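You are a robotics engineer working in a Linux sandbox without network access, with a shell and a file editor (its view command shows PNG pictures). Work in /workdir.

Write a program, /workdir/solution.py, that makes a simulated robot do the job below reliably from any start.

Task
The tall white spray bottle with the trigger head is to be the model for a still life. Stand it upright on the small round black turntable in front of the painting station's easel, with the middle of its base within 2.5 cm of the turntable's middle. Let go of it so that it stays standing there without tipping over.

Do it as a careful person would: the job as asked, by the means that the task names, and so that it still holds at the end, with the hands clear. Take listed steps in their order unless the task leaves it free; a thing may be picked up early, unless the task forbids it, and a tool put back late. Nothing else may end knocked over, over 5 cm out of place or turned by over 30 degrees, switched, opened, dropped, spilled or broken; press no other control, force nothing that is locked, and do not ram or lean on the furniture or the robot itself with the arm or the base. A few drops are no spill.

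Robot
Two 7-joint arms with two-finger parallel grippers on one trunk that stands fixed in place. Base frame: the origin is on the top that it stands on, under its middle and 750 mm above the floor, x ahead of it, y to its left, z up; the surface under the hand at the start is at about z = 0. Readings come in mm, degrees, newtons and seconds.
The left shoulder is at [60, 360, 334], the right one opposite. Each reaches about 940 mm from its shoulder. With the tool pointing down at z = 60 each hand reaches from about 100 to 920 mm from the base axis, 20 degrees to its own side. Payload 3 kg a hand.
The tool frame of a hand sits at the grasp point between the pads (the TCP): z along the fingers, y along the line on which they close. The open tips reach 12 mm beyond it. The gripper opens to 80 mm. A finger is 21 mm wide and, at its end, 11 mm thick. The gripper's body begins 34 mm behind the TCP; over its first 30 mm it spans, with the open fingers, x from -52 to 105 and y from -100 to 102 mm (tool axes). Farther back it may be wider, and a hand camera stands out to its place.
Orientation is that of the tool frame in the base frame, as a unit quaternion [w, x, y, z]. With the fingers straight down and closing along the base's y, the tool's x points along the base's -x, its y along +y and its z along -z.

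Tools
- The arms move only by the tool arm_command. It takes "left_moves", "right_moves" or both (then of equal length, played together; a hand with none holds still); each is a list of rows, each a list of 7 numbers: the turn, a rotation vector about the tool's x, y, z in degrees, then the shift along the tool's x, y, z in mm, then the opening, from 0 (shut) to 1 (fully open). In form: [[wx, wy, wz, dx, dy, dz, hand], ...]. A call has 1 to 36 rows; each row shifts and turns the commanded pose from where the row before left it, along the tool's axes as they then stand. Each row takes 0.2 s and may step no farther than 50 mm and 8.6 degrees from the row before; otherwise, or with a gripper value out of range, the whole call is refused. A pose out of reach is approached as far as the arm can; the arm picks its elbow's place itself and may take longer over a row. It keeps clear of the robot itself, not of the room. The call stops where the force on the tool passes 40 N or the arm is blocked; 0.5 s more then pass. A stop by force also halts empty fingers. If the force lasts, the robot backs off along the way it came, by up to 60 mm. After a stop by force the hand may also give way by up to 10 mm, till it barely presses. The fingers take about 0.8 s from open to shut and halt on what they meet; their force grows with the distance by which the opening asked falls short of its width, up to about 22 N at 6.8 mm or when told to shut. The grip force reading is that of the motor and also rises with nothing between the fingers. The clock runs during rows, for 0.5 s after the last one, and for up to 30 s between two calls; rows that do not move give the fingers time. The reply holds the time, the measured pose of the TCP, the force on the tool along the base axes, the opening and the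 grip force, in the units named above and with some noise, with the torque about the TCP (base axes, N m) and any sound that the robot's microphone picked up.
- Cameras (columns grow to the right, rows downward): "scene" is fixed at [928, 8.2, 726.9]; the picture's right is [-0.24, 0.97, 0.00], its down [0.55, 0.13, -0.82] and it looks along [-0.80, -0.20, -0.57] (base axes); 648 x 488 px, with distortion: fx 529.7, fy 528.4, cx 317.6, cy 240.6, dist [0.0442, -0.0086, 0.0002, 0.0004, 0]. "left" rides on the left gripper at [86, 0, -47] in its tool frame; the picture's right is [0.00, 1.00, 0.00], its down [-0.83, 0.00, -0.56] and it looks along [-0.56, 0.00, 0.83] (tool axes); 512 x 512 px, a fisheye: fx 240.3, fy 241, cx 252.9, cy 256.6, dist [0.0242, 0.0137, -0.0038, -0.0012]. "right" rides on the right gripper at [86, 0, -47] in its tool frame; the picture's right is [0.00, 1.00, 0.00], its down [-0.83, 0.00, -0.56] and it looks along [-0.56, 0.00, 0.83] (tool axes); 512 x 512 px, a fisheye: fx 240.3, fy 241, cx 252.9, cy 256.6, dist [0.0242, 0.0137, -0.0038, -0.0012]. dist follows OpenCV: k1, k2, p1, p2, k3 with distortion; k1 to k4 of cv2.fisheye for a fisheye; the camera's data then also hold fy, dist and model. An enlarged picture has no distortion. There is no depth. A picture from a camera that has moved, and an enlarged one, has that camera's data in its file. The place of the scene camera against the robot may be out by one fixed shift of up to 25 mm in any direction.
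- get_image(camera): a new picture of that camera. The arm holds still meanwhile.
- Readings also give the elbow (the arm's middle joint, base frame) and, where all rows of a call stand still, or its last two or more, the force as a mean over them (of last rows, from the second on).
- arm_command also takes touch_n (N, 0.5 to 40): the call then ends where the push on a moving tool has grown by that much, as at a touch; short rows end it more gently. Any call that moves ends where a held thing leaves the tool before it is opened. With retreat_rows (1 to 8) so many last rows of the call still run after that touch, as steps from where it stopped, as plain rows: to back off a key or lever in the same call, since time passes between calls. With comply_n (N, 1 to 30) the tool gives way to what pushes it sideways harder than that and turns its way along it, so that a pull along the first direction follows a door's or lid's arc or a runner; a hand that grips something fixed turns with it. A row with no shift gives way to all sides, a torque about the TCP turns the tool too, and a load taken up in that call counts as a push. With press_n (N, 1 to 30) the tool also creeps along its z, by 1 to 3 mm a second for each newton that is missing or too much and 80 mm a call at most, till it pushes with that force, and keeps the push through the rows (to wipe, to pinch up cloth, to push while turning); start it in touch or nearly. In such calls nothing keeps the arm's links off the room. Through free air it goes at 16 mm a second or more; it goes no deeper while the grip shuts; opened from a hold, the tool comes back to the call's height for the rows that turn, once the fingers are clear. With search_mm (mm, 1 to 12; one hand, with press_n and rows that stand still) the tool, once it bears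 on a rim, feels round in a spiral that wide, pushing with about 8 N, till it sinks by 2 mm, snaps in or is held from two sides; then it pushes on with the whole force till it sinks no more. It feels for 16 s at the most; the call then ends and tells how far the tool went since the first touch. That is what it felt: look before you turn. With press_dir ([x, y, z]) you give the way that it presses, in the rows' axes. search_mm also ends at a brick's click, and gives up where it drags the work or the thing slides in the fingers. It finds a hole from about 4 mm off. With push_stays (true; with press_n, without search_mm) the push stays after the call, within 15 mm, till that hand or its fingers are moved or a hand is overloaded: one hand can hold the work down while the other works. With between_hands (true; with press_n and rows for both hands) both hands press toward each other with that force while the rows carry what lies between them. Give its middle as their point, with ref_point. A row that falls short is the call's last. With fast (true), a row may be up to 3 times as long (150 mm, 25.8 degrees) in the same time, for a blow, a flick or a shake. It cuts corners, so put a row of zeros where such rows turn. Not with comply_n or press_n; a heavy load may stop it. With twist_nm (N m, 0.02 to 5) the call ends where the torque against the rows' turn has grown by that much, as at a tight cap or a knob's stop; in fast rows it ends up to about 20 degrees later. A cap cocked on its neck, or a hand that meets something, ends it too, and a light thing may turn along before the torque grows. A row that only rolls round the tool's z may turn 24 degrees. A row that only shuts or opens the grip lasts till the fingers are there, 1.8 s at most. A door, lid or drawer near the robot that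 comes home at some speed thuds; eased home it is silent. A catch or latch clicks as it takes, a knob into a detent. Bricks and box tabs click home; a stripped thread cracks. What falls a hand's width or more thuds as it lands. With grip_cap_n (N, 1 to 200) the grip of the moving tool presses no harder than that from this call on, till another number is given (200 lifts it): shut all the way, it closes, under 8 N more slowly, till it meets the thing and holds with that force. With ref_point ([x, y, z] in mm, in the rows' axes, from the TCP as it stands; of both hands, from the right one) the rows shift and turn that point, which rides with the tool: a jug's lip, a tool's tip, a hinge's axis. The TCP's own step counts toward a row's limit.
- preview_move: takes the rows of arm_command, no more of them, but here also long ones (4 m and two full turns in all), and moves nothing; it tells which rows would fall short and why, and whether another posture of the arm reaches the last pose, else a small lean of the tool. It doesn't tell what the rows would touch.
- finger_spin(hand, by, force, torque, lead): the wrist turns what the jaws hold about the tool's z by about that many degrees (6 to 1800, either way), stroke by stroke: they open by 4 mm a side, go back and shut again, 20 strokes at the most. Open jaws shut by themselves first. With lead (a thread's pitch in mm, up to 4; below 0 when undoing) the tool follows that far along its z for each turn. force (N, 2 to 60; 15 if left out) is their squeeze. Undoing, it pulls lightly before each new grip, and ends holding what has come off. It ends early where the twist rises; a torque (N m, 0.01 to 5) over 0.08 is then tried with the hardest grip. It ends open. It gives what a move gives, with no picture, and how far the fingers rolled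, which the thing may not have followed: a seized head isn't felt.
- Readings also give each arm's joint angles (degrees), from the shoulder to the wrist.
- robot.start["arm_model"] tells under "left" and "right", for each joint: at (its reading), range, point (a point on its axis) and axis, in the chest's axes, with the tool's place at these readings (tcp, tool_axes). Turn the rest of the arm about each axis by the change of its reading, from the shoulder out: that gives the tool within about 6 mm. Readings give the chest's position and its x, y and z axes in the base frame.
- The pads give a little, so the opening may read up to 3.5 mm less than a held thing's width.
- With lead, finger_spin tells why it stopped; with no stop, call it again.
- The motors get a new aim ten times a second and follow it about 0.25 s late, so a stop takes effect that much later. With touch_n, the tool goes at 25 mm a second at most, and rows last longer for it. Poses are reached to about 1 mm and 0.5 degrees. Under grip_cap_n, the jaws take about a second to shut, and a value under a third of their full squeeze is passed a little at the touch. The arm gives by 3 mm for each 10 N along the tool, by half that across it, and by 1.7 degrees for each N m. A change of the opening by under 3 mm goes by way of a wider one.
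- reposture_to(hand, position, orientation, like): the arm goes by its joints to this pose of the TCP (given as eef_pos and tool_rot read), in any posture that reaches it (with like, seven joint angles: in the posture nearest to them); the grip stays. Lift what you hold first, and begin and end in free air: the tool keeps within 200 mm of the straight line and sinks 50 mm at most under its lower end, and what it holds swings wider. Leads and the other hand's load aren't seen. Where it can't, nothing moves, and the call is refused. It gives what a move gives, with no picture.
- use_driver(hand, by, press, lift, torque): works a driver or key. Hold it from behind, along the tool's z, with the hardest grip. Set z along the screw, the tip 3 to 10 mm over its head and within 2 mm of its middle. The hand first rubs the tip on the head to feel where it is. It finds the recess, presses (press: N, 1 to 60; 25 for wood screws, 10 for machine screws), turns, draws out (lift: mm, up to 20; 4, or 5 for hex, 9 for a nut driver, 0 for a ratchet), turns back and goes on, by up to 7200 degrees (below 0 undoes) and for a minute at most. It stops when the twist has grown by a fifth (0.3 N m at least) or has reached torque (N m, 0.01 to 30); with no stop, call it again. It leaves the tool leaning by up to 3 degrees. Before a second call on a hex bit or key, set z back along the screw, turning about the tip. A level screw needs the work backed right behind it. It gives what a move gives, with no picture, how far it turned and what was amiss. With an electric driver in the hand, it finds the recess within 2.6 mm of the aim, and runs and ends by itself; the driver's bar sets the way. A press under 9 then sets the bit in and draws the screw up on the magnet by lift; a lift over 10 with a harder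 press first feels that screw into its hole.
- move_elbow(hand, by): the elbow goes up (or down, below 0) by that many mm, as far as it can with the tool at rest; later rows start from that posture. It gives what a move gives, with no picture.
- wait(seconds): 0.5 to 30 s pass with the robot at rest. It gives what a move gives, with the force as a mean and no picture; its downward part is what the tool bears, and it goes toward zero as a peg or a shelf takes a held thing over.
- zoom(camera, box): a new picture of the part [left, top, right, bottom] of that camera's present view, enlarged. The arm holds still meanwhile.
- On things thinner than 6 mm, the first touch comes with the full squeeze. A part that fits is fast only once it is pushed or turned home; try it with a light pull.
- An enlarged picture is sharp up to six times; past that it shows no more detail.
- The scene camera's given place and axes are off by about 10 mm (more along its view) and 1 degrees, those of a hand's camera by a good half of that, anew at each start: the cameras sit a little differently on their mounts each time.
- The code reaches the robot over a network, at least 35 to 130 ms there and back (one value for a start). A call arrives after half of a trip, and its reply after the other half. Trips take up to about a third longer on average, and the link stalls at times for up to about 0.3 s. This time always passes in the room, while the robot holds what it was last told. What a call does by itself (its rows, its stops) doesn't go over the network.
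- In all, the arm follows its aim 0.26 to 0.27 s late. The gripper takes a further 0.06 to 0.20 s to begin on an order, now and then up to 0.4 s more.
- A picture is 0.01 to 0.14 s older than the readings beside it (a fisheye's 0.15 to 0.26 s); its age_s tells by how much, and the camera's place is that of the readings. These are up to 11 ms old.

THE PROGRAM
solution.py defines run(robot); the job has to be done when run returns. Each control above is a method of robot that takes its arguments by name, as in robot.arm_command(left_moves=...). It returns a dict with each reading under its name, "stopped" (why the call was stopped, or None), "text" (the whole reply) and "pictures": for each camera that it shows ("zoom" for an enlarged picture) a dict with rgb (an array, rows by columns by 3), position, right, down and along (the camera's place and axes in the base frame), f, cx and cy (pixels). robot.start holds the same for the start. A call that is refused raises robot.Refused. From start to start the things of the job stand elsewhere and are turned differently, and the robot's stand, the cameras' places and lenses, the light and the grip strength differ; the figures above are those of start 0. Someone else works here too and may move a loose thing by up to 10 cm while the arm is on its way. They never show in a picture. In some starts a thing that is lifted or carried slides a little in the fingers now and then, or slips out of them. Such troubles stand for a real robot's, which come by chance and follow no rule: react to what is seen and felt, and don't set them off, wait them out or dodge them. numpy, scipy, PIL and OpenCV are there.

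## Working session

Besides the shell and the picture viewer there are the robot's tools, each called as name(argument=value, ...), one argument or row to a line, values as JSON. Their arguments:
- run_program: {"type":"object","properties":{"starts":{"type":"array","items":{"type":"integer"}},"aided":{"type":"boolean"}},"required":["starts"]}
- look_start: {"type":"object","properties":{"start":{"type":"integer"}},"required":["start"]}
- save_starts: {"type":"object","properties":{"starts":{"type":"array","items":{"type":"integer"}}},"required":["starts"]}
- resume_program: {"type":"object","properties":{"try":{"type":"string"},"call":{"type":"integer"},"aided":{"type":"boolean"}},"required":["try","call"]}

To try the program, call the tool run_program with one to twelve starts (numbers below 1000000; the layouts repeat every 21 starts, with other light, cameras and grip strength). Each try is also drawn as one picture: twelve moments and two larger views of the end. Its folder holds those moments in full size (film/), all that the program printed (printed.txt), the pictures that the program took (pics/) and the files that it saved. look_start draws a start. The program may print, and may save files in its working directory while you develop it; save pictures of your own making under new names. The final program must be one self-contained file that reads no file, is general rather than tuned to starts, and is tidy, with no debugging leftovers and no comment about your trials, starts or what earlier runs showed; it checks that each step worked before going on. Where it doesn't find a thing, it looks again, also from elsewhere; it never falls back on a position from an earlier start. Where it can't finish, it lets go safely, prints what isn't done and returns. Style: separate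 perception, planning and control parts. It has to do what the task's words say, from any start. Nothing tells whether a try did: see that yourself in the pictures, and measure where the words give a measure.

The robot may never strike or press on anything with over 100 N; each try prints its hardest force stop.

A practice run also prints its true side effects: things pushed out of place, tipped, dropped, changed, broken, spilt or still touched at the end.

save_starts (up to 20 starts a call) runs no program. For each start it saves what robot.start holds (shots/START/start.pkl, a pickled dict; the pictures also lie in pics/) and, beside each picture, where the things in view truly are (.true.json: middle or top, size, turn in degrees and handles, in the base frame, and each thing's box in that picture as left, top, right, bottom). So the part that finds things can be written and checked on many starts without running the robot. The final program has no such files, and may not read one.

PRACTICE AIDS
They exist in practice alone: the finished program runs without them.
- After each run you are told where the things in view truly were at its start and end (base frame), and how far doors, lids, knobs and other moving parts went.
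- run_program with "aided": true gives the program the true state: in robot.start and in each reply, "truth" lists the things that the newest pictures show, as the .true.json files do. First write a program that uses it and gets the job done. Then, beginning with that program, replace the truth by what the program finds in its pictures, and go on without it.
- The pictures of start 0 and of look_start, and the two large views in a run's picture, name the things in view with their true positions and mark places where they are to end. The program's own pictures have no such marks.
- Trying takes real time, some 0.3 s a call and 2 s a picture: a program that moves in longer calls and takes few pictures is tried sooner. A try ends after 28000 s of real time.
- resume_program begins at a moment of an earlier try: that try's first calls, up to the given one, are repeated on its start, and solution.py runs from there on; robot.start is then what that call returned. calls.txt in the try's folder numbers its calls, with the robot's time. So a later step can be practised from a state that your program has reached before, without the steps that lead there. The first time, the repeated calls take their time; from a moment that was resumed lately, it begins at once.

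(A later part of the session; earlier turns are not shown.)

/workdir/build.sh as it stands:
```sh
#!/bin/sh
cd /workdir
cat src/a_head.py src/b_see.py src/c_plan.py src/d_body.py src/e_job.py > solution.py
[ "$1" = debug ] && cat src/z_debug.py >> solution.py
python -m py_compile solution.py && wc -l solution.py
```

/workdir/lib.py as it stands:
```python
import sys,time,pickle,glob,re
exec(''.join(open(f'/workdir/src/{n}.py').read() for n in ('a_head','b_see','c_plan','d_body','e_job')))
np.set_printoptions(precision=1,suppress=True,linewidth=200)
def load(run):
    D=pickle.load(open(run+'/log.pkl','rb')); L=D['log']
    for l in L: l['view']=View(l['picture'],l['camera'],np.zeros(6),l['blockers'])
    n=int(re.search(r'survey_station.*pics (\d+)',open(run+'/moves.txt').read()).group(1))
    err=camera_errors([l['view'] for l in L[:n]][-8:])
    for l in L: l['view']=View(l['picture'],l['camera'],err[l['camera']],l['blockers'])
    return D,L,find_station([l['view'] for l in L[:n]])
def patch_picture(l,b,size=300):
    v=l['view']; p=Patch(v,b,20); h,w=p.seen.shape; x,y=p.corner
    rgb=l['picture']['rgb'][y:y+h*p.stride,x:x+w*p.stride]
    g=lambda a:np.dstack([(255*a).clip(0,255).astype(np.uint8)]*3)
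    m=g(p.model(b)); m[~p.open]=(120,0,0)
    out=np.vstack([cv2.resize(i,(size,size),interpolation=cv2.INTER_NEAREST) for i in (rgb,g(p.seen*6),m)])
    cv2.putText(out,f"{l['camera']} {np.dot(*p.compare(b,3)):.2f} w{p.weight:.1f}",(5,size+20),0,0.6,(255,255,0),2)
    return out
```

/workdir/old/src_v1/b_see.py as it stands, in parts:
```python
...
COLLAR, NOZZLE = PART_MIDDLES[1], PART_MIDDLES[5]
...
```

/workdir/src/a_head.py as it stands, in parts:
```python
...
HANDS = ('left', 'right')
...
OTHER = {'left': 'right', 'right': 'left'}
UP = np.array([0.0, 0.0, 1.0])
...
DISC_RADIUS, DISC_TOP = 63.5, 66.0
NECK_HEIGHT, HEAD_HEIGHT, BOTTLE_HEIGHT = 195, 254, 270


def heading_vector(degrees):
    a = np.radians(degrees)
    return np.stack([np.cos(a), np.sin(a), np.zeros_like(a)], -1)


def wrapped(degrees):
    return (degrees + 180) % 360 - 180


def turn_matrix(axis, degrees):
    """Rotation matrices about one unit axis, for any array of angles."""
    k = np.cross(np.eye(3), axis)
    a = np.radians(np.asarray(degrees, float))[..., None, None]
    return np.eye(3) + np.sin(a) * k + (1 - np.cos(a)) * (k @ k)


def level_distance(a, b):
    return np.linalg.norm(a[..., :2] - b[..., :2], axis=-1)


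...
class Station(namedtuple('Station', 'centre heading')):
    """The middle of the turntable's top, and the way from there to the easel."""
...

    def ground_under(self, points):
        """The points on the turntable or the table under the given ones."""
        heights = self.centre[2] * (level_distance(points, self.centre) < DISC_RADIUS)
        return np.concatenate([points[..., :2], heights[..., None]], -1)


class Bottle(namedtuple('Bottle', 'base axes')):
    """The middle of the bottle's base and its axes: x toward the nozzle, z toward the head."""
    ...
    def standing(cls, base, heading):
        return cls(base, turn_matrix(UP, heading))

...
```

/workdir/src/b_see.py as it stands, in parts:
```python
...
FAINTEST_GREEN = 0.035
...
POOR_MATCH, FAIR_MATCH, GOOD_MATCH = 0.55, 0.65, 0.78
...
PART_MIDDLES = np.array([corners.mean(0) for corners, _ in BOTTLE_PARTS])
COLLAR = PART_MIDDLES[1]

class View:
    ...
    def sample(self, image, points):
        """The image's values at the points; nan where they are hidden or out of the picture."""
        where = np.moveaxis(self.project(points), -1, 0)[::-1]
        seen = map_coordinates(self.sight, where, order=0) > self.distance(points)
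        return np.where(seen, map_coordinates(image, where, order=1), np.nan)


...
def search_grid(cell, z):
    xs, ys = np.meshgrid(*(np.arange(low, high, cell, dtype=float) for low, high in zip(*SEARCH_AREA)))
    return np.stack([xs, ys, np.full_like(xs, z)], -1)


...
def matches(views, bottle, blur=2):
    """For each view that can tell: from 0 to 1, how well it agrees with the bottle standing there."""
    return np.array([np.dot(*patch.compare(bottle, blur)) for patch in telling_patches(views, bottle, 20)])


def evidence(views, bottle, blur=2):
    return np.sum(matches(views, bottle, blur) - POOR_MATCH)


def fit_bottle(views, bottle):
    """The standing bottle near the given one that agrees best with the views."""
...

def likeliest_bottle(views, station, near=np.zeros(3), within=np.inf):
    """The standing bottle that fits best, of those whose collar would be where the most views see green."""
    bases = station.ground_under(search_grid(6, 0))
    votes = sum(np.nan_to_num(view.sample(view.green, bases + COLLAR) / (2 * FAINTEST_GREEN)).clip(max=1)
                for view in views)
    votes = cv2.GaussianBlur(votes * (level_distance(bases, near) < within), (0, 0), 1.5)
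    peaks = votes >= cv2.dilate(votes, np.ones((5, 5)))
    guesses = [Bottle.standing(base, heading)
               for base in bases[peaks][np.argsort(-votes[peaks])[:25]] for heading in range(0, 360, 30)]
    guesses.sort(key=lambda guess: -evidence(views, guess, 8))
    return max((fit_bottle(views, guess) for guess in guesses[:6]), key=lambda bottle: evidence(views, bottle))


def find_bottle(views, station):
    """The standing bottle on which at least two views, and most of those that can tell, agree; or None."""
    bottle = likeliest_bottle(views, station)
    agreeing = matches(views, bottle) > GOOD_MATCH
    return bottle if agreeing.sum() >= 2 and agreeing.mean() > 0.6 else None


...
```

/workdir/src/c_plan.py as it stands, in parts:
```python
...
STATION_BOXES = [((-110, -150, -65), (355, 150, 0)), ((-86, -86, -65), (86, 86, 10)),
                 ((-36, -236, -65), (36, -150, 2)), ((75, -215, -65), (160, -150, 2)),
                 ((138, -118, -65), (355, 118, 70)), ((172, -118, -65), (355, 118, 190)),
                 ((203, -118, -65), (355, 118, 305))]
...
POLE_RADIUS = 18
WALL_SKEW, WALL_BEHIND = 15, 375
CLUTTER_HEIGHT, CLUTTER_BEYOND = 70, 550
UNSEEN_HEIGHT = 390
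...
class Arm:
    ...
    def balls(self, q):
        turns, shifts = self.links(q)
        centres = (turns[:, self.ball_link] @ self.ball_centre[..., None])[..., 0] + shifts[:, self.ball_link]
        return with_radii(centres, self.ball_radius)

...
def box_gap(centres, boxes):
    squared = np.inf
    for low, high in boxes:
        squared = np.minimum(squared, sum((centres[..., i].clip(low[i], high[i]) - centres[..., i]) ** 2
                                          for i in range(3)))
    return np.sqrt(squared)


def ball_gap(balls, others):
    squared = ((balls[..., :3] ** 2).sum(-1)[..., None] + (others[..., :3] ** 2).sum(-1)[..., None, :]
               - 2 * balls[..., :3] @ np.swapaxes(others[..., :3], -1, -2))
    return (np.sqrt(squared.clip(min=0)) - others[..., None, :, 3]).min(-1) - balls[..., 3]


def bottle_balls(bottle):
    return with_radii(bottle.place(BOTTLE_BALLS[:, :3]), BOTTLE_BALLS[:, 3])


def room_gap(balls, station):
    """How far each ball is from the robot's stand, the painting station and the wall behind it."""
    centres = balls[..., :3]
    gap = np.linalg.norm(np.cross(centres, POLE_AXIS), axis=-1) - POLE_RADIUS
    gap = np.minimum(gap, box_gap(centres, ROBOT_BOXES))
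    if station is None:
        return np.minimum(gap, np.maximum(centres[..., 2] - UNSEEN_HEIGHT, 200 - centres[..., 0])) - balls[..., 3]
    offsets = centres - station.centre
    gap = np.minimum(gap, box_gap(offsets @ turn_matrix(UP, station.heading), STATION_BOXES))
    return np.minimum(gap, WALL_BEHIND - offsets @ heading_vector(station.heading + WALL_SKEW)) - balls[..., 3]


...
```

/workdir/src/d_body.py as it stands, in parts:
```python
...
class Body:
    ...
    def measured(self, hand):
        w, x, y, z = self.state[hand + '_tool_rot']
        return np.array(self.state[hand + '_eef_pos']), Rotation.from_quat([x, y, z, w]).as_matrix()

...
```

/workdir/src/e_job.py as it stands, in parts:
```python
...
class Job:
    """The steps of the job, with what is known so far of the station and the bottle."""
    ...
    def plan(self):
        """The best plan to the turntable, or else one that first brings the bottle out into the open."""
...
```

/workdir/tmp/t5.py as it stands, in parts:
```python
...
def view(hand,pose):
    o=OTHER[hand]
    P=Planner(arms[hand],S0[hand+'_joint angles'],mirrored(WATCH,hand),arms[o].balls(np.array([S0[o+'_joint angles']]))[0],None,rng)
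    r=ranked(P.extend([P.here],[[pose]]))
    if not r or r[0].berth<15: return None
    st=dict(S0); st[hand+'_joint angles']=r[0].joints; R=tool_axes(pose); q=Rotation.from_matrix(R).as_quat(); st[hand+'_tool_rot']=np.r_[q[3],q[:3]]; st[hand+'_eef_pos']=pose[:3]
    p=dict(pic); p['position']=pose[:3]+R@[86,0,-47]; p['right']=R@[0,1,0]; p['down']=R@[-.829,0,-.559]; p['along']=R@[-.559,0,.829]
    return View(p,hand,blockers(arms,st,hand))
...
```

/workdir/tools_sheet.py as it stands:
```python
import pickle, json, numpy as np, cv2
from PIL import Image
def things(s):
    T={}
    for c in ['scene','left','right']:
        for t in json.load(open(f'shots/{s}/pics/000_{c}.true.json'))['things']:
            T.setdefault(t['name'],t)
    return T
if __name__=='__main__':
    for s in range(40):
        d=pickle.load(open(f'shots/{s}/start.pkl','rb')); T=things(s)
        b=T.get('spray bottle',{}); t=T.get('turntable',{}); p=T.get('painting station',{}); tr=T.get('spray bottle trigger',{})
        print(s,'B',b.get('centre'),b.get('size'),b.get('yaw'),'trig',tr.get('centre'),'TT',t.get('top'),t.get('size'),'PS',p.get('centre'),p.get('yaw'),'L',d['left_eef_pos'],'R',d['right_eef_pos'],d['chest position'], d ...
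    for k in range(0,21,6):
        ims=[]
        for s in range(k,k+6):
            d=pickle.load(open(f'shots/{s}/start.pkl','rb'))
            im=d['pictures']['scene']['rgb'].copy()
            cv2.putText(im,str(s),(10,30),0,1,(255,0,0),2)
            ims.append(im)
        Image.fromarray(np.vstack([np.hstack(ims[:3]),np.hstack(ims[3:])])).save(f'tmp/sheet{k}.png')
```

```bash
cd /workdir && python - <<'E'
s=open('/workdir/src/b_see.py').read()
old=s[s.index("def likeliest_bottle("):s.index("def find_bottle(")]
new='''def green_votes(views, points):
    """For a grid of points: how many more views see green there than round about."""
    votes = sum(np.nan_to_num(view.sample(view.green, points) / (2 * FAINTEST_GREEN)).clip(max=1) for view in views)
    return cv2.GaussianBlur(votes, (0, 0), 1) - cv2.GaussianBlur(votes, (0, 0), 4)


def likeliest_bottle(views, station, near=np.zeros(3), within=np.inf):
    """The standing bottle that fits best, of those whose collar, trigger and nozzle get the most votes."""
    cell, headings = 6, range(0, 360, 30)
    bases = station.ground_under(search_grid(cell, 0))
    part_votes = [(part, green_votes(views, bases + part[2] * UP)) for part in (COLLAR, TRIGGER, NOZZLE)]
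    votes = np.max([sum(np.roll(of_part, -np.rint(turn_matrix(UP, heading)[:2] @ part / cell).astype(int), (1, 0))
                        for part, of_part in part_votes) for heading in headings], axis=0)
    votes *= level_distance(bases, near) < within
    peaks = votes >= cv2.dilate(votes, np.ones((3, 3)))
    guesses = [Bottle.standing(base, heading)
               for base in bases[peaks][np.argsort(-votes[peaks])[:30]] for heading in headings]
    guesses.sort(key=lambda guess: -np.sum(matches(views, guess, 8) ** 2))
    return max((fit_bottle(views, guess) for guess in guesses[:6]), key=lambda bottle: evidence(views, bottle))


'''
s=s.replace(old,new).replace("COLLAR = PART_MIDDLES[1]","COLLAR, TRIGGER, NOZZLE = PART_MIDDLES[[1, 3, 5]]")
s=s.replace('''def evidence(views, bottle, blur=2):
    return np.sum(matches(views, bottle, blur) - POOR_MATCH)''','''def evidence(views, bottle):
    return np.sum(matches(views, bottle) - POOR_MATCH)''')
open('/workdir/src/b_see.py','w').write(s)
E
cat > tmp/t9.py <<'E'
exec(open('lib.py').read())
rng=np.random.default_rng(1)
def diff(a,b): return np.r_[(a.base-b.base)[:2],wrapped(a.heading-b.heading)]
for run in sys.argv[1:]:
    D,L,st=load(run); txt=open(run+'/moves.txt').read().splitlines(); last=0; out=[]
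    for line in txt:
        m=re.match(r'(\w+) -> (\w+).*B\[(.*?)\] (\S+) .*pics (\d+)',line)
        if not m: continue
        b=Bottle.standing(np.array(m.group(3).split(),float),float(m.group(4))); n=int(m.group(5))
        if m.group(1)=='take' and m.group(2)=='True':
            V=[l['view'] for l in L[last:n]]; last=n
            for k in (2,2,2,2,3,3,4,6):
                S=[V[i] for i in rng.choice(len(V) if k<3 else 8,k,replace=False)]
                t=time.time(); x=likeliest_bottle(S,st); t=time.time()-t; mt=matches(S,b); mx=matches(S,x)
                conf=(mx>GOOD_MATCH).sum()>=2 and (mx>GOOD_MATCH).mean()>0.6; right=np.abs(diff(x,b)).max()<12
                out.append((len(mt),conf,right))
                if (conf and not right) or (len(mt)>=2 and not conf): print('  ',run,k,'true',(100*mt).round(),'got',diff(x,b),(100*mx).round(),'CONFIRMED WRONG' if conf else '')
    out=np.array(out); print(run,'>=2 telling:',(out[:,0]>=2).sum(),'confirmed right',(out[:,1]&out[:,2]).sum(),'| 1 telling',(out[:,0]==1).sum(),'right',out[out[:,0]==1,2].sum(),round(t,1))
E
R=(runs/014_start*); (OMP_NUM_THREADS=1 python tmp/t9.py ${R[@]:0:3} > tmp/o1.txt 2>&1 &  OMP_NUM_THREADS=1 python tmp/t9.py ${R[@]:3} > tmp/o2.txt 2>&1; wait; cat tmp/o1.txt tmp/o2.txt | cut -c1-220)
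```

```text
   runs/014_start42 6 true [91.] got [458.5 192.2 -45.9] [82. 83.] CONFIRMED WRONG
runs/014_start42 >=2 telling: 1 confirmed right 1 | 1 telling 7 right 6 4.5
runs/014_start44 >=2 telling: 3 confirmed right 3 | 1 telling 4 right 4 5.6
runs/014_start47 >=2 telling: 5 confirmed right 5 | 1 telling 3 right 3 10.1
runs/014_start53 >=2 telling: 14 confirmed right 14 | 1 telling 2 right 2 10.2
   runs/014_start56 2 true [89. 95.] got [ 518.1 -407.4 -125.2] [73.] 
runs/014_start56 >=2 telling: 12 confirmed right 11 | 1 telling 4 right 3 11.8
runs/014_start61 >=2 telling: 1 confirmed right 1 | 1 telling 4 right 1 5.3
```

```bash
cd /workdir && python - <<'E'
s=open('src/a_head.py').read()
s=s.replace("NECK_HEIGHT, HEAD_HEIGHT, BOTTLE_HEIGHT = 195, 254, 270\n","NECK_HEIGHT, HEAD_HEIGHT, BOTTLE_HEIGHT = 195, 254, 270\nWALL_SKEW, WALL_BEHIND = 15, 375\n")
s=s.replace('''    def ground_under(self, points):''','''    def to_wall(self, points):
        """How far the points are in front of the window wall, against which the station stands askew."""
        return WALL_BEHIND - (points - self.centre) @ heading_vector(self.heading + WALL_SKEW)

    def ground_under(self, points):''')
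open('src/a_head.py','w').write(s)
s=open('src/c_plan.py').read()
s=s.replace("WALL_SKEW, WALL_BEHIND = 15, 375\n","")
s=s.replace('''    offsets = centres - station.centre
    gap = np.minimum(gap, box_gap(offsets @ turn_matrix(UP, station.heading), STATION_BOXES))
    return np.minimum(gap, WALL_BEHIND - offsets @ heading_vector(station.heading + WALL_SKEW)) - balls[..., 3]
''','''    gap = np.minimum(gap, box_gap((centres - station.centre) @ turn_matrix(UP, station.heading), STATION_BOXES))
    return np.minimum(gap, station.to_wall(centres)) - balls[..., 3]
''')
open('src/c_plan.py','w').write(s)
s=open('src/b_see.py').read()
s=s.replace("    votes *= level_distance(bases, near) < within\n","    votes *= (level_distance(bases, near) < within) & (station.to_wall(bases) > 0)\n")
open('src/b_see.py','w').write(s)
E
cat > mc_plan.py <<'E'
exec(open('lib.py').read())
from tools_sheet import things
D=pickle.load(open('runs/014_start47/log.pkl','rb'))
class Fake:
    Refused=KeyError
    start=dict(D['start'])
def job_for(layout):
    T=things(layout); j=Job(Fake()); j.body.state=D['log'][0]['state']
    j.body.commanded={h:j.body.measured(h) for h in HANDS}; j.body.in_reach=lambda *a:True
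    j.station=Station(np.array(T['turntable']['top'],float),T['canvas panel']['yaw']+90)
    return j
B=[(332,-429),(13,-149),(186,-259),(35,143),(-14,-183),(214,130),(213,-240),(108,-57),(144,-27),(57,-149),(102,-56),(-19,-190),(172,-138),(83,-177),(-109,-79),(41,-183),(110,-88),(131,-33),(109,-43),(247,-320),(170,11)]
if __name__=='__main__':
    rng=np.random.default_rng(int(sys.argv[1]))
    for k in range(int(sys.argv[2])):
        layout=k%21; j=job_for(layout)
        while True:
            b=Bottle.standing(np.r_[B[layout],0]+heading_vector(rng.uniform(0,360))*rng.uniform(30,100),(90 if layout else 135)+rng.normal(0,20))
            if room_gap(bottle_balls(b),j.station).min()>5 and b.base[0]>-125 and ball_gap(bottle_balls(b),np.r_[j.body.balls('left'),j.body.balls('right')]).min()>5: break
        j.bottle=b; t=time.time()
        try: p=j.plan(); r=f'{p.hand} {p.grip.part} {p.grip.turn} {p.grip.tilt} cost {p.cost:.0f} rise {max(q[2] for q in p.carry)-p.grip.point[2]:.0f}'
        except Unfinished: r='FAIL'
        print(layout,b.base[:2].round(),round(b.heading),r,round(time.time()-t),flush=True)
E
python -c "
from tools_sheet import things
print(type(things(3)), list(things(3))[:3])"
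(OMP_NUM_THREADS=1 nohup python mc_plan.py 1 105 > tmp/mc1.txt 2>&1 &) ; sleep 45; cat tmp/mc1.txt; ./build.sh debug
```

```text
<class 'dict'> ['spray bottle', 'turntable', 'canvas panel']
0 [ 236. -436.] 142 right neck -105 90 cost 20 rise 136 11
1 [  62. -165.] 99 right neck -90 90 cost 20 rise 111 6
2 [ 214. -311.] 97 right neck -120 90 cost 22 rise 126 8
3 [117. 157.] 101 left neck -105 90 cost 19 rise 132 8
1099 solution.py
```

run_program(
  starts=[43,45,46,48,49,50,51,52],
)

```text
start 43: the program ran to its end; ended at 298 s after 197 calls; force stops 0; side effects: none; picture: runs/015_start43/film.png
truly, at the start (base frame, mm): spray bottle middle [13.0, -150.0, 135.0], turned -90.0 degrees; turntable top [436.0, -82.0, 65.0], turned -90.0 degrees; canvas panel middle [627.0, -129.0, 220.0], turned -105.0 degrees; painting station middle [544.0, -158.0, 182.0], turned -105.0 degrees; white jog knob middle [655.0, -225.0, 118.0], turned to -0.0 degrees (shut -90.0, open 90.0); black turntable middle [436.0, -82.0, 63.0], turned to -0.0 degrees (shut 0.0, open 360.0); rinse glass middle [385.0, -274.0, 29.0], turned -105.0 degrees; paint brush middle [577.0, -377.0, 3.0], turned 18.0 degrees
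truly, at the end (base frame, mm): spray bottle middle [445.0, -92.0, 200.0], turned 159.0 degrees; turntable top [436.0, -82.0, 65.0], turned -100.0 degrees; spray bottle trigger middle [479.0, -105.0, 290.0], turned to -0.0 degrees (shut 0.0, open 20.0)
truly, parts that move: white jog knob turns from -90 (shut) to 90 (open) degrees: -0 at the start, -0 to -0 on the way, -0 at the end; black turntable turns from 0 (shut) to 360 (open) degrees: -0 at the start, -10.2 to 0.4 on the way, -10 at the end; spray bottle trigger turns from 0 (shut) to 20 (open) degrees: -0 at the start, -0 to -0 on the way, -0 at the end; black selector knob turns from 0 (shut) to 280 (open) degrees: 160 at the start, 160 to 160 on the way, 160 at the end
Done: the spray bottle stands in the middle of the turntable.

start 45: the program ran to its end; ended at 154 s after 95 calls; force stops 0; side effects: none; picture: runs/015_start45/film.png
truly, at the start (base frame, mm): spray bottle middle [35.0, 144.0, 135.0], turned -90.0 degrees; turntable top [436.0, 218.0, 65.0], turned -90.0 degrees; canvas panel middle [627.0, 171.0, 220.0], turned -105.0 degrees; painting station middle [544.0, 142.0, 182.0], turned -105.0 degrees; black turntable middle [436.0, 218.0, 63.0], turned to -0.0 degrees (shut 0.0, open 360.0); rinse glass middle [385.0, 26.0, 29.0], turned -105.0 degrees; paint brush middle [577.0, -77.0, 3.0], turned 18.0 degrees; spray bottle trigger middle [35.0, 180.0, 225.0], turned to -0.0 degrees (shut 0.0, open 20.0)
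truly, at the end (base frame, mm): spray bottle middle [432.0, 219.0, 200.0], turned -3.0 degrees; turntable top [436.0, 218.0, 65.0], turned -90.0 degrees; spray bottle trigger middle [395.0, 221.0, 290.0], turned to -0.0 degrees (shut 0.0, open 20.0)
truly, parts that move: black turntable turns from 0 (shut) to 360 (open) degrees: -0 at the start, -0 to 0.3 on the way, 0.1 at the end; spray bottle trigger turns from 0 (shut) to 20 (open) degrees: -0 at the start, -0 to -0 on the way, -0 at the end
Done: the spray bottle stands in the middle of the turntable.

start 46: the program ran to its end; ended at 215 s after 145 calls; force stops 0; side effects: none; picture: runs/015_start46/film.png
truly, at the start (base frame, mm): spray bottle middle [-14.0, -183.0, 135.0], turned -90.0 degrees; turntable top [436.0, 168.0, 65.0], turned -90.0 degrees; black selector knob middle [694.0, 11.0, 320.0], turned to 160.0 degrees (shut 0.0, open 280.0); canvas panel middle [627.0, 121.0, 220.0], turned -105.0 degrees; red start button middle [682.0, 10.0, 111.0], slid to -0.0 (shut 0.0, open 3.0); painting station middle [544.0, 92.0, 182.0], turned -105.0 degrees; paint brush middle [577.0, -127.0, 3.0], turned 18.0 degrees; black turntable middle [436.0, 168.0, 63.0], turned to -0.0 degrees (shut 0.0, open 360.0); rinse glass middle [385.0, -24.0, 29.0], turned -105.0 degrees
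truly, at the end (base frame, mm): spray bottle middle [437.0, 169.0, 200.0], turned -175.0 degrees; turntable top [436.0, 168.0, 65.0], turned -80.0 degrees; spray bottle trigger middle [474.0, 173.0, 290.0], turned to -0.0 degrees (shut 0.0, open 20.0)
truly, parts that move: black selector knob turns from 0 (shut) to 280 (open) degrees: 160 at the start, 160 to 160 on the way, 160 at the end; red start button slides from 0 (shut) to 3 (open) mm: -0 at the start, -0 to -0 on the way, -0 at the end; black turntable turns from 0 (shut) to 360 (open) degrees: -0 at the start, -0.7 to 9.9 on the way, 9.9 at the end; spray bottle trigger turns from 0 (shut) to 20 (open) degrees: -0 at the start, -0 to -0 on the way, -0 at the end
Done: the spray bottle stands in the middle of the turntable.

start 48: the program ran to its end; ended at 146 s after 93 calls; force stops 0; side effects: none; picture: runs/015_start48/film.png
truly, at the start (base frame, mm): spray bottle middle [213.0, -239.0, 135.0], turned -90.0 degrees; turntable top [436.0, 118.0, 65.0], turned -90.0 degrees; canvas panel middle [627.0, 71.0, 220.0], turned -105.0 degrees; black selector knob middle [694.0, -39.0, 320.0], turned to 160.0 degrees (shut 0.0, open 280.0); mode switch middle [667.0, -33.0, 162.0], turned to 22.0 degrees (shut -22.0, open 22.0); painting station middle [544.0, 42.0, 182.0], turned -105.0 degrees; white jog knob middle [655.0, -25.0, 118.0], turned to -0.0 degrees (shut -90.0, open 90.0); motor power switch middle [657.0, -24.0, 97.0], slid to 5.0 (shut 0.0, open 5.0); red start button middle [682.0, -40.0, 111.0], slid to -0.0 (shut 0.0, open 3.0); spray bottle trigger middle [213.0, -203.0, 225.0], turned to -0.0 degrees (shut 0.0, open 20.0); black turntable middle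 [436.0, 118.0, 63.0], turned to -0.0 degrees (shut 0.0, open 360.0)
truly, at the end (base frame, mm): spray bottle middle [436.0, 118.0, 200.0], turned -175.0 degrees; turntable top [436.0, 118.0, 65.0], turned -90.0 degrees; spray bottle trigger middle [472.0, 121.0, 290.0], turned to -0.0 degrees (shut 0.0, open 20.0)
truly, parts that move: black selector knob turns from 0 (shut) to 280 (open) degrees: 160 at the start, 160 to 160 on the way, 160 at the end; mode switch turns from -22 (shut) to 22 (open) degrees: 22 at the start, 22 to 22 on the way, 22 at the end; white jog knob turns from -90 (shut) to 90 (open) degrees: -0 at the start, -0 to -0 on the way, 0 at the end; motor power switch slides from 0 (shut) to 5 (open) mm: 5 at the start, 5 to 5 on the way, 5 at the end; red start button slides from 0 (shut) to 3 (open) mm: -0 at the start, -0 to -0 on the way, -0 at the end; spray bottle trigger turns from 0 (shut) to 20 (open) degrees: -0 at the start, -0 to -0 on the way, -0 at the end; black turntable turns from 0 (shut) to 360 (open) degrees: -0 at the start, -0.4 to 0.4 on the way, -0.2 at the end
Done: the spray bottle stands in the middle of the turntable.

start 49: the program ran to its end; ended at 151 s after 91 calls; force stops 0; side effects: none; picture: runs/015_start49/film.png
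truly, at the start (base frame, mm): spray bottle middle [108.0, -57.0, 135.0], turned -90.0 degrees; turntable top [436.0, 168.0, 65.0], turned -90.0 degrees; black selector knob middle [694.0, 11.0, 320.0], turned to 160.0 degrees (shut 0.0, open 280.0); canvas panel middle [627.0, 121.0, 220.0], turned -105.0 degrees; white jog knob middle [655.0, 25.0, 118.0], turned to -0.0 degrees (shut -90.0, open 90.0); red start button middle [682.0, 10.0, 111.0], slid to -0.0 (shut 0.0, open 3.0); painting station middle [544.0, 92.0, 182.0], turned -105.0 degrees; paint brush middle [577.0, -127.0, 3.0], turned 18.0 degrees; rinse glass middle [385.0, -24.0, 29.0], turned -105.0 degrees; black turntable middle [436.0, 168.0, 63.0], turned to -0.0 degrees (shut 0.0, open 360.0)
truly, at the end (base frame, mm): spray bottle middle [433.0, 170.0, 200.0], turned 14.0 degrees; turntable top [436.0, 168.0, 65.0], turned -90.0 degrees; spray bottle trigger middle [397.0, 162.0, 290.0], turned to -0.0 degrees (shut 0.0, open 20.0)
truly, parts that move: black selector knob turns from 0 (shut) to 280 (open) degrees: 160 at the start, 160 to 160 on the way, 160 at the end; white jog knob turns from -90 (shut) to 90 (open) degrees: -0 at the start, -0 to -0 on the way, -0 at the end; red start button slides from 0 (shut) to 3 (open) mm: -0 at the start, -0 to -0 on the way, -0 at the end; black turntable turns from 0 (shut) to 360 (open) degrees: -0 at the start, -0.1 to -0 on the way, -0.1 at the end; spray bottle trigger turns from 0 (shut) to 20 (open) degrees: -0 at the start, -0 to -0 on the way, -0 at the end
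Done: the spray bottle stands in the middle of the turntable.

start 50: the program ran to its end; ended at 152 s after 92 calls; force stops 0; side effects: none; picture: runs/015_start50/film.png
truly, at the start (base frame, mm): spray bottle middle [144.0, -27.0, 135.0], turned -90.0 degrees; turntable top [436.0, 118.0, 65.0], turned -90.0 degrees; black selector knob middle [694.0, -39.0, 320.0], turned to 160.0 degrees (shut 0.0, open 280.0); canvas panel middle [627.0, 71.0, 220.0], turned -105.0 degrees; white jog knob middle [655.0, -25.0, 118.0], turned to -0.0 degrees (shut -90.0, open 90.0); painting station middle [544.0, 42.0, 182.0], turned -105.0 degrees; red start button middle [682.0, -40.0, 111.0], slid to -0.0 (shut 0.0, open 3.0); black turntable middle [436.0, 118.0, 63.0], turned to -0.0 degrees (shut 0.0, open 360.0); paint brush middle [577.0, -177.0, 3.0], turned 18.0 degrees
truly, at the end (base frame, mm): spray bottle middle [434.0, 120.0, 200.0], turned -15.0 degrees; turntable top [436.0, 118.0, 65.0], turned -92.0 degrees; spray bottle trigger middle [398.0, 129.0, 290.0], turned to -0.0 degrees (shut 0.0, open 20.0)
truly, parts that move: black selector knob turns from 0 (shut) to 280 (open) degrees: 160 at the start, 160 to 160 on the way, 160 at the end; white jog knob turns from -90 (shut) to 90 (open) degrees: -0 at the start, -0 to -0 on the way, -0 at the end; red start button slides from 0 (shut) to 3 (open) mm: -0 at the start, -0 to -0 on the way, -0 at the end; black turntable turns from 0 (shut) to 360 (open) degrees: -0 at the start, -1.6 to -0 on the way, -1.6 at the end; spray bottle trigger turns from 0 (shut) to 20 (open) degrees: -0 at the start, -0 to -0 on the way, -0 at the end
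Done: the spray bottle stands in the middle of the turntable.

start 51: the program ran to its end; ended at 146 s after 95 calls; force stops 0; side effects: none; picture: runs/015_start51/film.png
truly, at the start (base frame, mm): spray bottle middle [57.0, -149.0, 135.0], turned -90.0 degrees; turntable top [436.0, 18.0, 65.0], turned -90.0 degrees; canvas panel middle [627.0, -29.0, 220.0], turned -105.0 degrees; painting station middle [544.0, -58.0, 182.0], turned -105.0 degrees; black turntable middle [436.0, 18.0, 63.0], turned to -0.0 degrees (shut 0.0, open 360.0); white jog knob middle [655.0, -125.0, 118.0], turned to -0.0 degrees (shut -90.0, open 90.0); rinse glass middle [385.0, -174.0, 29.0], turned -105.0 degrees; paint brush middle [577.0, -277.0, 3.0], turned 18.0 degrees; red start button middle [682.0, -140.0, 111.0], slid to -0.0 (shut 0.0, open 3.0)
truly, at the end (base frame, mm): spray bottle middle [439.0, 17.0, 200.0], turned 164.0 degrees; turntable top [436.0, 18.0, 65.0], turned -90.0 degrees
truly, parts that move: black turntable turns from 0 (shut) to 360 (open) degrees: -0 at the start, -0.7 to 0.2 on the way, 0.2 at the end; white jog knob turns from -90 (shut) to 90 (open) degrees: -0 at the start, -0 to -0 on the way, -0 at the end; red start button slides from 0 (shut) to 3 (open) mm: -0 at the start, -0 to -0 on the way, -0 at the end; spray bottle trigger turns from 0 (shut) to 20 (open) degrees: -0 at the start, -0 to -0 on the way, -0 at the end; black selector knob turns from 0 (shut) to 280 (open) degrees: 160 at the start, 160 to 160 on the way, 160 at the end
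Done: the spray bottle stands in the middle of the turntable.

start 52: the program ran to its end; ended at 153 s after 91 calls; force stops 0; side effects: none; picture: runs/015_start52/film.png
truly, at the start (base frame, mm): spray bottle middle [102.0, -56.0, 135.0], turned -90.0 degrees; turntable top [436.0, 18.0, 65.0], turned -90.0 degrees; black selector knob middle [694.0, -139.0, 320.0], turned to 160.0 degrees (shut 0.0, open 280.0); canvas panel middle [627.0, -29.0, 220.0], turned -105.0 degrees; painting station middle [544.0, -58.0, 182.0], turned -105.0 degrees; white jog knob middle [655.0, -125.0, 118.0], turned to -0.0 degrees (shut -90.0, open 90.0); red start button middle [682.0, -140.0, 111.0], slid to -0.0 (shut 0.0, open 3.0); black turntable middle [436.0, 18.0, 63.0], turned to -0.0 degrees (shut 0.0, open 360.0); paint brush middle [577.0, -277.0, 3.0], turned 18.0 degrees
truly, at the end (base frame, mm): spray bottle middle [432.0, 19.0, 200.0], turned 14.0 degrees; turntable top [436.0, 18.0, 65.0], turned -92.0 degrees; spray bottle trigger middle [397.0, 11.0, 290.0], turned to -0.0 degrees (shut 0.0, open 20.0)
truly, parts that move: black selector knob turns from 0 (shut) to 280 (open) degrees: 160 at the start, 160 to 160 on the way, 160 at the end; white jog knob turns from -90 (shut) to 90 (open) degrees: -0 at the start, -0 to -0 on the way, -0 at the end; red start button slides from 0 (shut) to 3 (open) mm: -0 at the start, -0 to -0 on the way, -0 at the end; black turntable turns from 0 (shut) to 360 (open) degrees: -0 at the start, -1.9 to -0 on the way, -1.9 at the end; spray bottle trigger turns from 0 (shut) to 20 (open) degrees: -0 at the start, -0 to -0 on the way, -0 at the end
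Done: the spray bottle stands in the middle of the turntable.
```

```bash
cd /workdir && cat > tr.sh <<'E'
#!/bin/sh
for r in "$@"; do echo "== $r"; grep -v '^    ' $r/moves.txt | grep -v '^bottle_stays -> True\|^set_down\|^bring -> True\|^survey\|^deliver' | sed 's/array//g; s/ pics.*//; s/  */ /g; s/-> None//' | cut -c1-110; grep 'stopped\|left the' $r/moves.txt | grep -v 'as much as was asked' | cut -c1-250; done
E
chmod +x tr.sh; ./tr.sh runs/015_start43; for s in 45 46 48 49 50 51 52; do echo $s $(grep '^plan\|False' runs/015_start$s/moves.txt | sed 's/B\[.*//; s/(.*//'); done; awk '/^take -> True/{f=1} f&&/^    /{print} /^withdraw/{f=0}' runs/015_start43/moves.txt | sed 's/  */ /g' | cut -c1-150
```

```text
== runs/015_start43
locate_bottle  B[ 11.4 -153.2 0. ] 90 [97. 95. 97.]
plan -> right head turn 180 tilt -24 cost 19 B[ 11.4 -153.2 0. ] 90 
take -> True B[ 11.8 -152.5 0. ] 88 
bring -> False B[ 11.8 -152.5 0. ] 88 
withdraw  B[ 10.4 -151.9 0. ] 85 
locate_bottle  B[ 10.5 -153. 0. ] 88 [96. 96.]
plan -> right head turn 180 tilt -24 cost 19 B[ 10.5 -153. 0. ] 88 
take -> True B[ 11.1 -152.1 0. ] 86 
withdraw  B[ 171.3 -130.3 0. ] 57 
locate_bottle  B[ 170.2 -130. 0. ] 59 [91. 84.]
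plan -> right neck turn -90 tilt 90 cost 19 B[ 170.2 -130. 0. ] 59 
take -> True B[ 169.7 -126.4 0. ] 57 
withdraw  B[442.3 -98.7 66. ] -12 
locate_bottle  B[441.9 -88.3 66. ] -23 [83. 86.]
    121.9 r [  12. -149.  293.  -92.  -24.] err [ 0.1 -0.5 -0.1] [-0.3, -0.4, 0.1] 0.1 [  98.  -44.    0.  161.    4.   87. -171.] stopped in row 6 (right hand): the held thing left the tool; the commanded pose is now the measured one
45 go -> False None plan -> left neck turn -120 tilt 90 cost 23
46 plan -> right head turn 180 tilt -24 cost 21 plan -> right neck turn 90 tilt -84 cost 25
48 plan -> right neck turn -105 tilt 90 cost 19
49 plan -> left neck turn -105 tilt 90 cost 31
50 plan -> left neck turn -105 tilt 90 cost 18
51 plan -> right neck turn 90 tilt -84 cost 26
52 plan -> left neck turn -105 tilt 90 cost 34
 121.9 r [ 12. -149. 293. -92. -24.] err [ 0.1 -0.5 -0.1] [-0.3, -0.4, 0.1] 0.1 [ 98. -44. 0. 161. 4. 87. -171.] stopped in row 6 (right hand): the he
 127.7 r [ 12. -149. 295. -92. -24.] err [0.1 0.1 0. ] [0.1, -0.2, 0.0] 0.1 [ 98. -44. 0. 161. 4. 87. -171.] 
 130.5 r [ 67. -199. 360. -145. -21.] err [ 0.4 -0.2 0.1] [-0.2, -0.3, -0.8] 0.1 [ 76. -67. -4. 163. 10. 101. -139.] 
 133.3 r [ 122. -248. 424. -199. -19.] err [ 0.4 -0.4 -0.3] [-0.9, 0.1, 1.0] 0.1 [ 50. -80. -8. 158. 10. 109. -110.] 
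 136.0 r [ 196. -289. 483. -247. -14.] err [ 0.3 -0.9 0.2] [-0.9, 0.2, -0.5] 0.1 [ 28. -75. -9. 148. 6. 106. -86.] 
 138.6 r [ 270. -330. 542. -295. -10.] err [0.4 0.2 0.3] [0.8, -0.1, 0.1] 0.1 [ 10. -62. -5. 136. 4. 100. -56.] 
 139.6 r [ 270. -330. 540. -295. -10.] err [ 0.2 0. -0.4] [0.0, 0.9, 0.1] 0.1 [ 10. -63. -5. 137. 4. 100. -56.] 
 188.9 r [ 11. -148. 293. -94. -24.] err [-0.8 0.2 0.6] [0.3, 0.3, -7.4] 23.7 [ 98. -44. 0. 161. 5. 86. -169.] 
 190.7 r [ 53. -144. 294. -101. -24.] err [-0.3 0.8 0.7] [0.2, -0.1, -8.8] 23.7 [ 93. -44. -4. 161. 2. 87. -169.] 
 192.9 r [ 121. -135. 294. -114. -24.] err [1.1 1. 1. ] [1.0, -0.2, -8.0] 23.7 [ 84. -41. -11. 158. -3. 86. -168.] 
 194.9 r [ 172. -127. 293. -124. -24.] err [ 1.1 0.9 -0.1] [-0.2, -0.6, -8.0] 23.7 [ 79. -36. -16. 155. -4. 83. -167.] 
 197.7 r [ 172. -127. 248. -124. -24.] err [ 0.5 0.9 10.1] [0.0, -0.5, -6.7] 23.7 [ 79. -33. -16. 158. -4. 77. -168.] stopped in row 11 (right hand): 
 198.9 r [ 173. -126. 213. -124. -24.] err [-0.4 -0.1 45. ] [0.0, 0.6, -7.4] 23.7 [ 79. -33. -16. 158. -4. 77. -168.] stopped in row 3 (right hand): t
 200.9 r [ 172. -126. 260. -124. -24.] err [-0.4 -0.1 0. ] [0.6, 0.0, -0.5] 33.7 [ 79. -33. -16. 158. -4. 78. -167.] 
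 205.1 r [ 172. -126. 343. -124. -24.] err [-0.9 0.2 -0.8] [0.0, 0.2, 0.3] 65.7 [ 79. -38. -14. 149. -3. 92. -166.] 
 211.4 r [ 172. -126. 348. -124. -24.] err [-1. 0.2 -1.1] [0.2, -0.1, 0.0] 65.7 [ 79. -38. -14. 149. -3. 92. -166.] 
 214.0 r [ 203. -188. 402. -166. -21.] err [-0.7 0.7 0.2] [0.3, 0.3, 0.3] 65.7 [ 62. -52. -15. 149. 2. 99. -140.] 
 216.6 r [ 234. -250. 456. -209. -18.] err [-1.8 0.2 -1.2] [0.0, 0.1, 0.1] 65.7 [ 43. -61. -15. 146. 4. 102. -114.] 
 219.2 r [ 252. -290. 499. -252. -14.] err [-1.8 0. 0.7] [0.3, -0.5, -0.8] 65.7 [ 26. -65. -10. 143. 6. 100. -86.] 
 221.8 r [ 270. -330. 543. -295. -10.] err [-1.2 -0.1 -0.1] [0.0, 0.5, -0.2] 65.7 [ 9. -63. -4. 136. 5. 101. -57.] 
 222.9 r [ 270. -330. 540. -295. -10.] err [-0.8 0.8 -0.1] [0.1, 0.4, 0.5] 65.7 [ 9. -63. -4. 137. 5. 100. -57.] 
 260.8 r [ 166. -124. 296. -33. 90.] err [-1.2 -0.4 0.7] [-0.9, -0.4, -7.6] 30.2 [-17. -17. 37. 162. 59. 117. 22.] 
 263.8 r [ 263. -127. 315. -58. 90.] err [-1. -1.2 0.5] [-0.6, -0.1, -7.4] 30.2 [-23. -19. 29. 162. 72. 112. 29.] 
 266.0 r [ 293. -109. 315. -70. 90.] err [-2.1 0.3 0.1] [0.1, 0.0, -8.3] 30.2 [-23. -23. 32. 165. 85. 107. 33.] 
 269.4 r [ 436. -77. 296. -103. 90.] err [-0.5 0.8 -0.5] [-0.8, 0.9, -9.0] 29.5 [-20. -11. 37. 158. 118. 80. 30.] 
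 272.1 r [ 436. -77. 251. -103. 90.] err [ 0.1 0.3 11.4] [0.9, -1.5, -5.6] 29.5 [-21. -3. 37. 157. 117. 79. 24.] stopped in row 10 (right hand): the f
 273.2 r [ 436. -76. 217. -102. 90.] err [ 0.3 0. 45. ] [-0.5, -0.1, -4.5] 29.5 [-21. -3. 37. 157. 117. 79. 24.] stopped in row 3 (right hand): the fo
 275.9 r [ 436. -78. 254. -102. 90.] err [-0.4 -0.2 -0.2] [2.4, -1.5, 0.7] 34.9 [-21. -1. 37. 156. 116. 79. 22.] 
 279.9 r [ 419. -159. 254. -102. 90.] err [-1.5 -0.1 0.8] [0.8, -0.3, 0.1] 53.5 [-27. -6. 28. 162. 104. 88. 23.] 
 286.2 r [ 419. -159. 255. -102. 90.] err [-1.6 -0. 0.5] [0.4, 0.7, 0.8] 53.5 [-27. -6. 28. 162. 104. 88. 23.] 
 289.0 r [ 382. -196. 333. -57. 63.] err [-1.4 1. 0.3] [0.3, 0.1, -0.5] 53.5 [-28. -16. 27. 142. 52. 100. 38.] 
 291.8 r [ 346. -232. 412. -11. 36.] err [-2.9 0.6 0.4] [-0.4, -0.3, 0.0] 53.5 [-21. -28. 29. 129. 22. 110. 14.] 
 294.4 r [ 308. -282. 479. 27. 13.] err [-3.9 0.1 -0.5] [-0.1, 0.1, -0.9] 53.5 [-10. -49. 18. 135. 8. 104. -24.] 
 297.0 r [ 270. -331. 546. 65. -10.] err [-3.2 0.6 0.6] [-0.7, -0.3, 0.2] 53.5 [ 4. -62. -3. 136. 7. 102. -60.] 
 298.1 r [ 270. -330. 540. 65. -10.] err [-3.4 -0.4 0.5] [0.7, 0.5, 0.6] 53.5 [ 4. -63. -3. 137. 7. 101. -60.] 
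```

View /workdir/runs/015_start43/film.png

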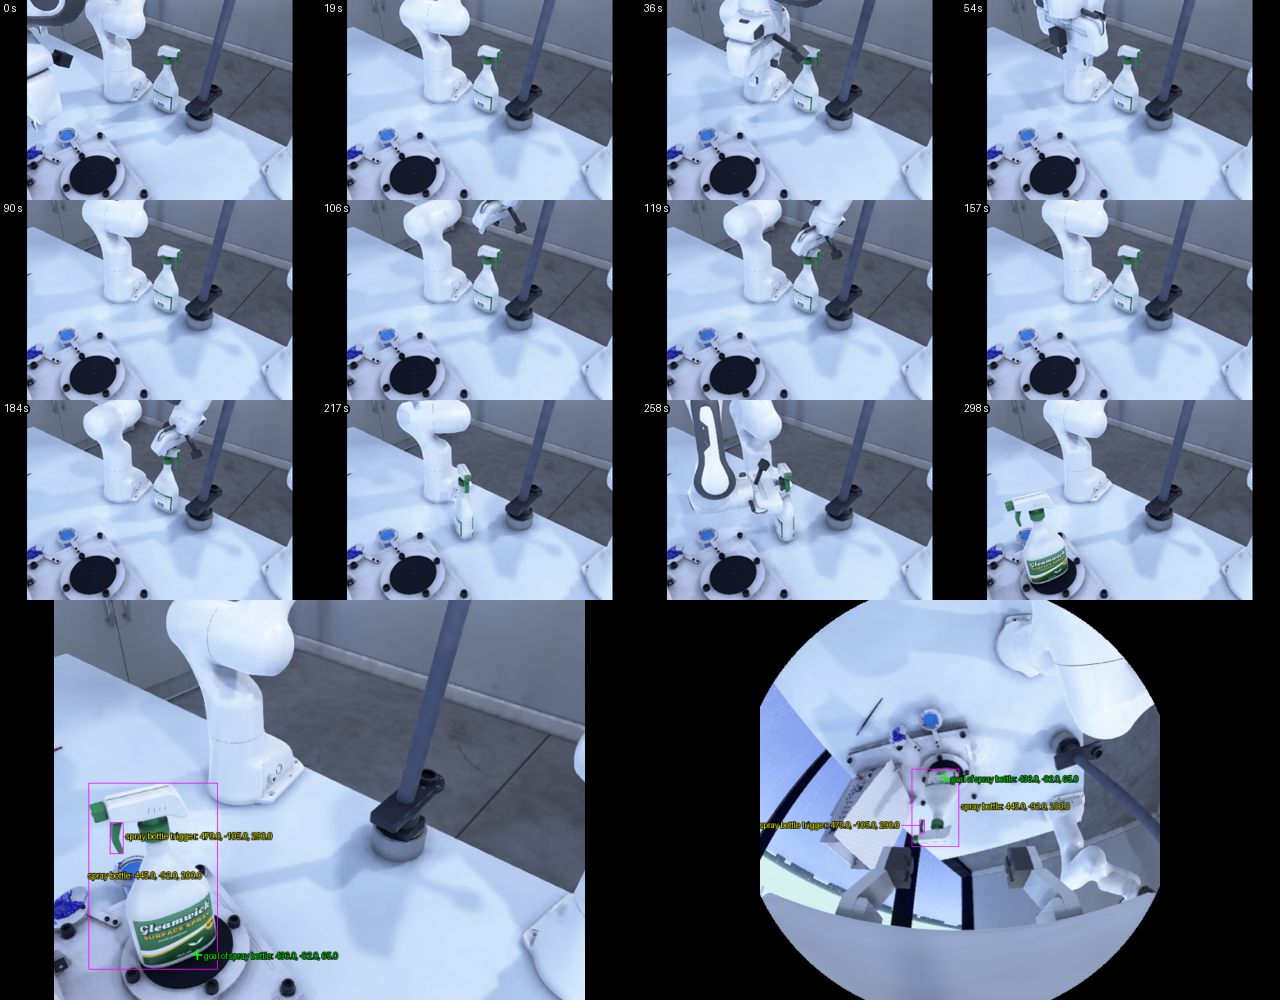

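```bash
cd /workdir && tail -32 runs/015_start46/calls.txt | head -20 | cut -c1-150; echo; tail -24 runs/015_start43/calls.txt | head -12 | cut -c1-150;  cat tmp/mc1.txt | wc -l; grep -v 'neck' tmp/mc1.txt
```

```text
114 169.5 s arm_command
115 169.5 s get_image
116 169.7 s get_image
117 171.9 s arm_command
118 172.0 s get_image
119 172.2 s get_image
120 174.4 s arm_command
121 174.5 s get_image
122 174.6 s get_image
123 175.8 s arm_command
124 177.2 s arm_command
125 178.2 s arm_command
126 179.1 s preview_move
127 181.7 s arm_command
128 184.9 s arm_command
129 188.4 s arm_command
130 190.6 s arm_command
131 193.4 s arm_command
132 194.6 s arm_command
133 196.2 s arm_command

174 256.2 s arm_command
175 257.2 s arm_command
176 258.2 s preview_move
177 260.8 s arm_command
178 263.8 s arm_command
179 266.0 s arm_command
180 269.4 s arm_command
181 272.1 s arm_command
182 273.2 s arm_command
183 274.4 s arm_command
184 275.9 s arm_command
185 276.9 s arm_command
73
4 [ -55. -108.] 80 right head 0 0 cost 27 rise 35 14
11 [ -80. -201.] 93 right head 180 -24 cost 27 rise 35 13
14 [ -76. -150.] 96 right head 0 0 cost 26 rise 39 14
5 [239. 182.] 88 left head 180 15 cost 12 rise 38 14
9 [  15. -161.] 60 right head 0 24 cost 18 rise 49 12
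11 [ -72. -172.] 70 right head 0 14 cost 17 rise 41 15
14 [ -96. -163.] 86 right head 0 14 cost 17 rise 35 14
15 [   6. -183.] 68 right head 180 -24 cost 26 rise 39 11
3 [ -7. 159.] 100 left head 0 -15 cost 27 rise 64 14
11 [  20. -202.] 91 right head 180 -24 cost 30 rise 42 11
14 [-113. -154.] 59 right head 0 14 cost 18 rise 35 13
9 [ -11. -176.] 90 right head 180 -24 cost 20 rise 35 12
```

```bash
cd /workdir && cat > src/probe_release.py <<'E'


def run(robot):
    np.set_printoptions(precision=1, suppress=True)
    s = robot.start
    hand = [h for h in HANDS if s[h + '_grip_width'] < 36][0]
    other = OTHER[hand]
    w, x, y, z = s[hand + '_tool_rot']; R = Rotation.from_quat([x, y, z, w]).as_matrix()
    def step(name, shift, opening, n=1):
        d = (np.array(shift, float) @ R / n).tolist()
        robot.arm_command(**{hand + '_moves': [[0, 0, 0, *d, opening / 80]] * n})
        r = robot.wait(seconds=0.6)
        T = {t['name']: t for t in robot.get_image(camera='scene')['truth']}
        T.update({t['name']: t for t in robot.get_image(camera=hand)['truth']})
        b = T.get('spray bottle', {})
        print(name, r[hand + '_eef_pos'], r[hand + '_force'], r[hand + '_grip_width'], 'table', T.get('turntable', {}).get('yaw'), b.get('centre'), b.get('yaw'), b.get('tilt'))
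    back = -R[:, 2] * [1, 1, 0]
    step('held', [0, 0, 0], 0)
    step('snug', [0, 0, 0], 34)
    step('down4', [0, 0, -4], 34)
    step('down8', [0, 0, -4], 34)
    step('open44', [0, 0, 0], 44)
    step('open54', [0, 0, 0], 54)
    step('back20', 20 * back, 54, 3)
    step('back40', 20 * back, 54, 3)
E
cat src/a_head.py src/probe_release.py > solution.py
```

```text
(no output)
```

resume_program(
  try="015_start43",
  call=182,
  aided=true,
)

```text
start 43: the program ran to its end; ended at 293 s after 32 calls; force stops 0; side effects: sprayer is still touched; sprayer trigger is still touched; picture: runs/016_start43/film.png
truly, at the start (base frame, mm): spray bottle middle [13.0, -150.0, 135.0], turned -90.0 degrees; turntable top [436.0, -82.0, 65.0], turned -90.0 degrees; canvas panel middle [627.0, -129.0, 220.0], turned -105.0 degrees; painting station middle [544.0, -158.0, 182.0], turned -105.0 degrees; white jog knob middle [655.0, -225.0, 118.0], turned to -0.0 degrees (shut -90.0, open 90.0); black turntable middle [436.0, -82.0, 63.0], turned to -0.0 degrees (shut 0.0, open 360.0); rinse glass middle [385.0, -274.0, 29.0], turned -105.0 degrees; paint brush middle [577.0, -377.0, 3.0], turned 18.0 degrees
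truly, at the end (base frame, mm): spray bottle middle [443.0, -106.0, 200.0], turned 142.0 degrees; turntable top [436.0, -82.0, 65.0], turned -99.0 degrees; spray bottle trigger middle [471.0, -131.0, 290.0], turned to -0.0 degrees (shut 0.0, open 20.0); black turntable middle [436.0, -82.0, 63.0], turned to -8.7 degrees (shut 0.0, open 360.0); canvas panel middle [627.0, -129.0, 220.0], turned -105.0 degrees; painting station middle [544.0, -158.0, 182.0], turned -105.0 degrees; rinse glass middle [385.0, -274.0, 29.0], turned -105.0 degrees; paint brush middle [577.0, -377.0, 3.0], turned 18.0 degrees
truly, parts that move: white jog knob turns from -90 (shut) to 90 (open) degrees: -0 at the start, -0 to -0 on the way, 0 at the end; black turntable turns from 0 (shut) to 360 (open) degrees: -0 at the start, -8.7 to -0 on the way, -8.7 at the end; spray bottle trigger turns from 0 (shut) to 20 (open) degrees: -0 at the start, -0 to -0 on the way, -0 at the end
held [436.1, -75.1, 261.8] [0.7, -0.1, -5.6] 29.6 table -93.0 [439.0, -83.0, 201.0] 169.0 3
snug [436.4, -75.2, 261.9] [1.6, -0.7, 1.0] 33.9 table -93.0 [440.0, -84.0, 200.0] 170.0 1
down4 [436.3, -76.0, 258.0] [2.7, -1.2, 0.9] 34.0 table -93.0 [439.0, -85.0, 200.0] 170.0 1
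down8 [436.9, -76.1, 253.7] [1.7, -0.7, 1.1] 34.0 table -93.0 [440.0, -85.0, 200.0] 170.0 1
open44 [436.3, -75.9, 253.3] [-0.6, -0.2, -0.1] 43.7 table -93.0 [441.0, -85.0, 200.0] 170.0 0
open54 [436.3, -75.9, 253.1] [-0.5, -0.1, -0.7] 53.8 table -93.0 [441.0, -85.0, 200.0] 170.0 0
back20 [431.5, -96.4, 254.1] [0.3, 0.6, -2.6] 53.8 table -97.0 [442.0, -95.0, 200.0] 154.0 1
back40 [426.6, -115.3, 253.9] [-1.1, 0.2, -3.2] 53.9 table -99.0 [443.0, -106.0, 200.0] 142.0 1
```

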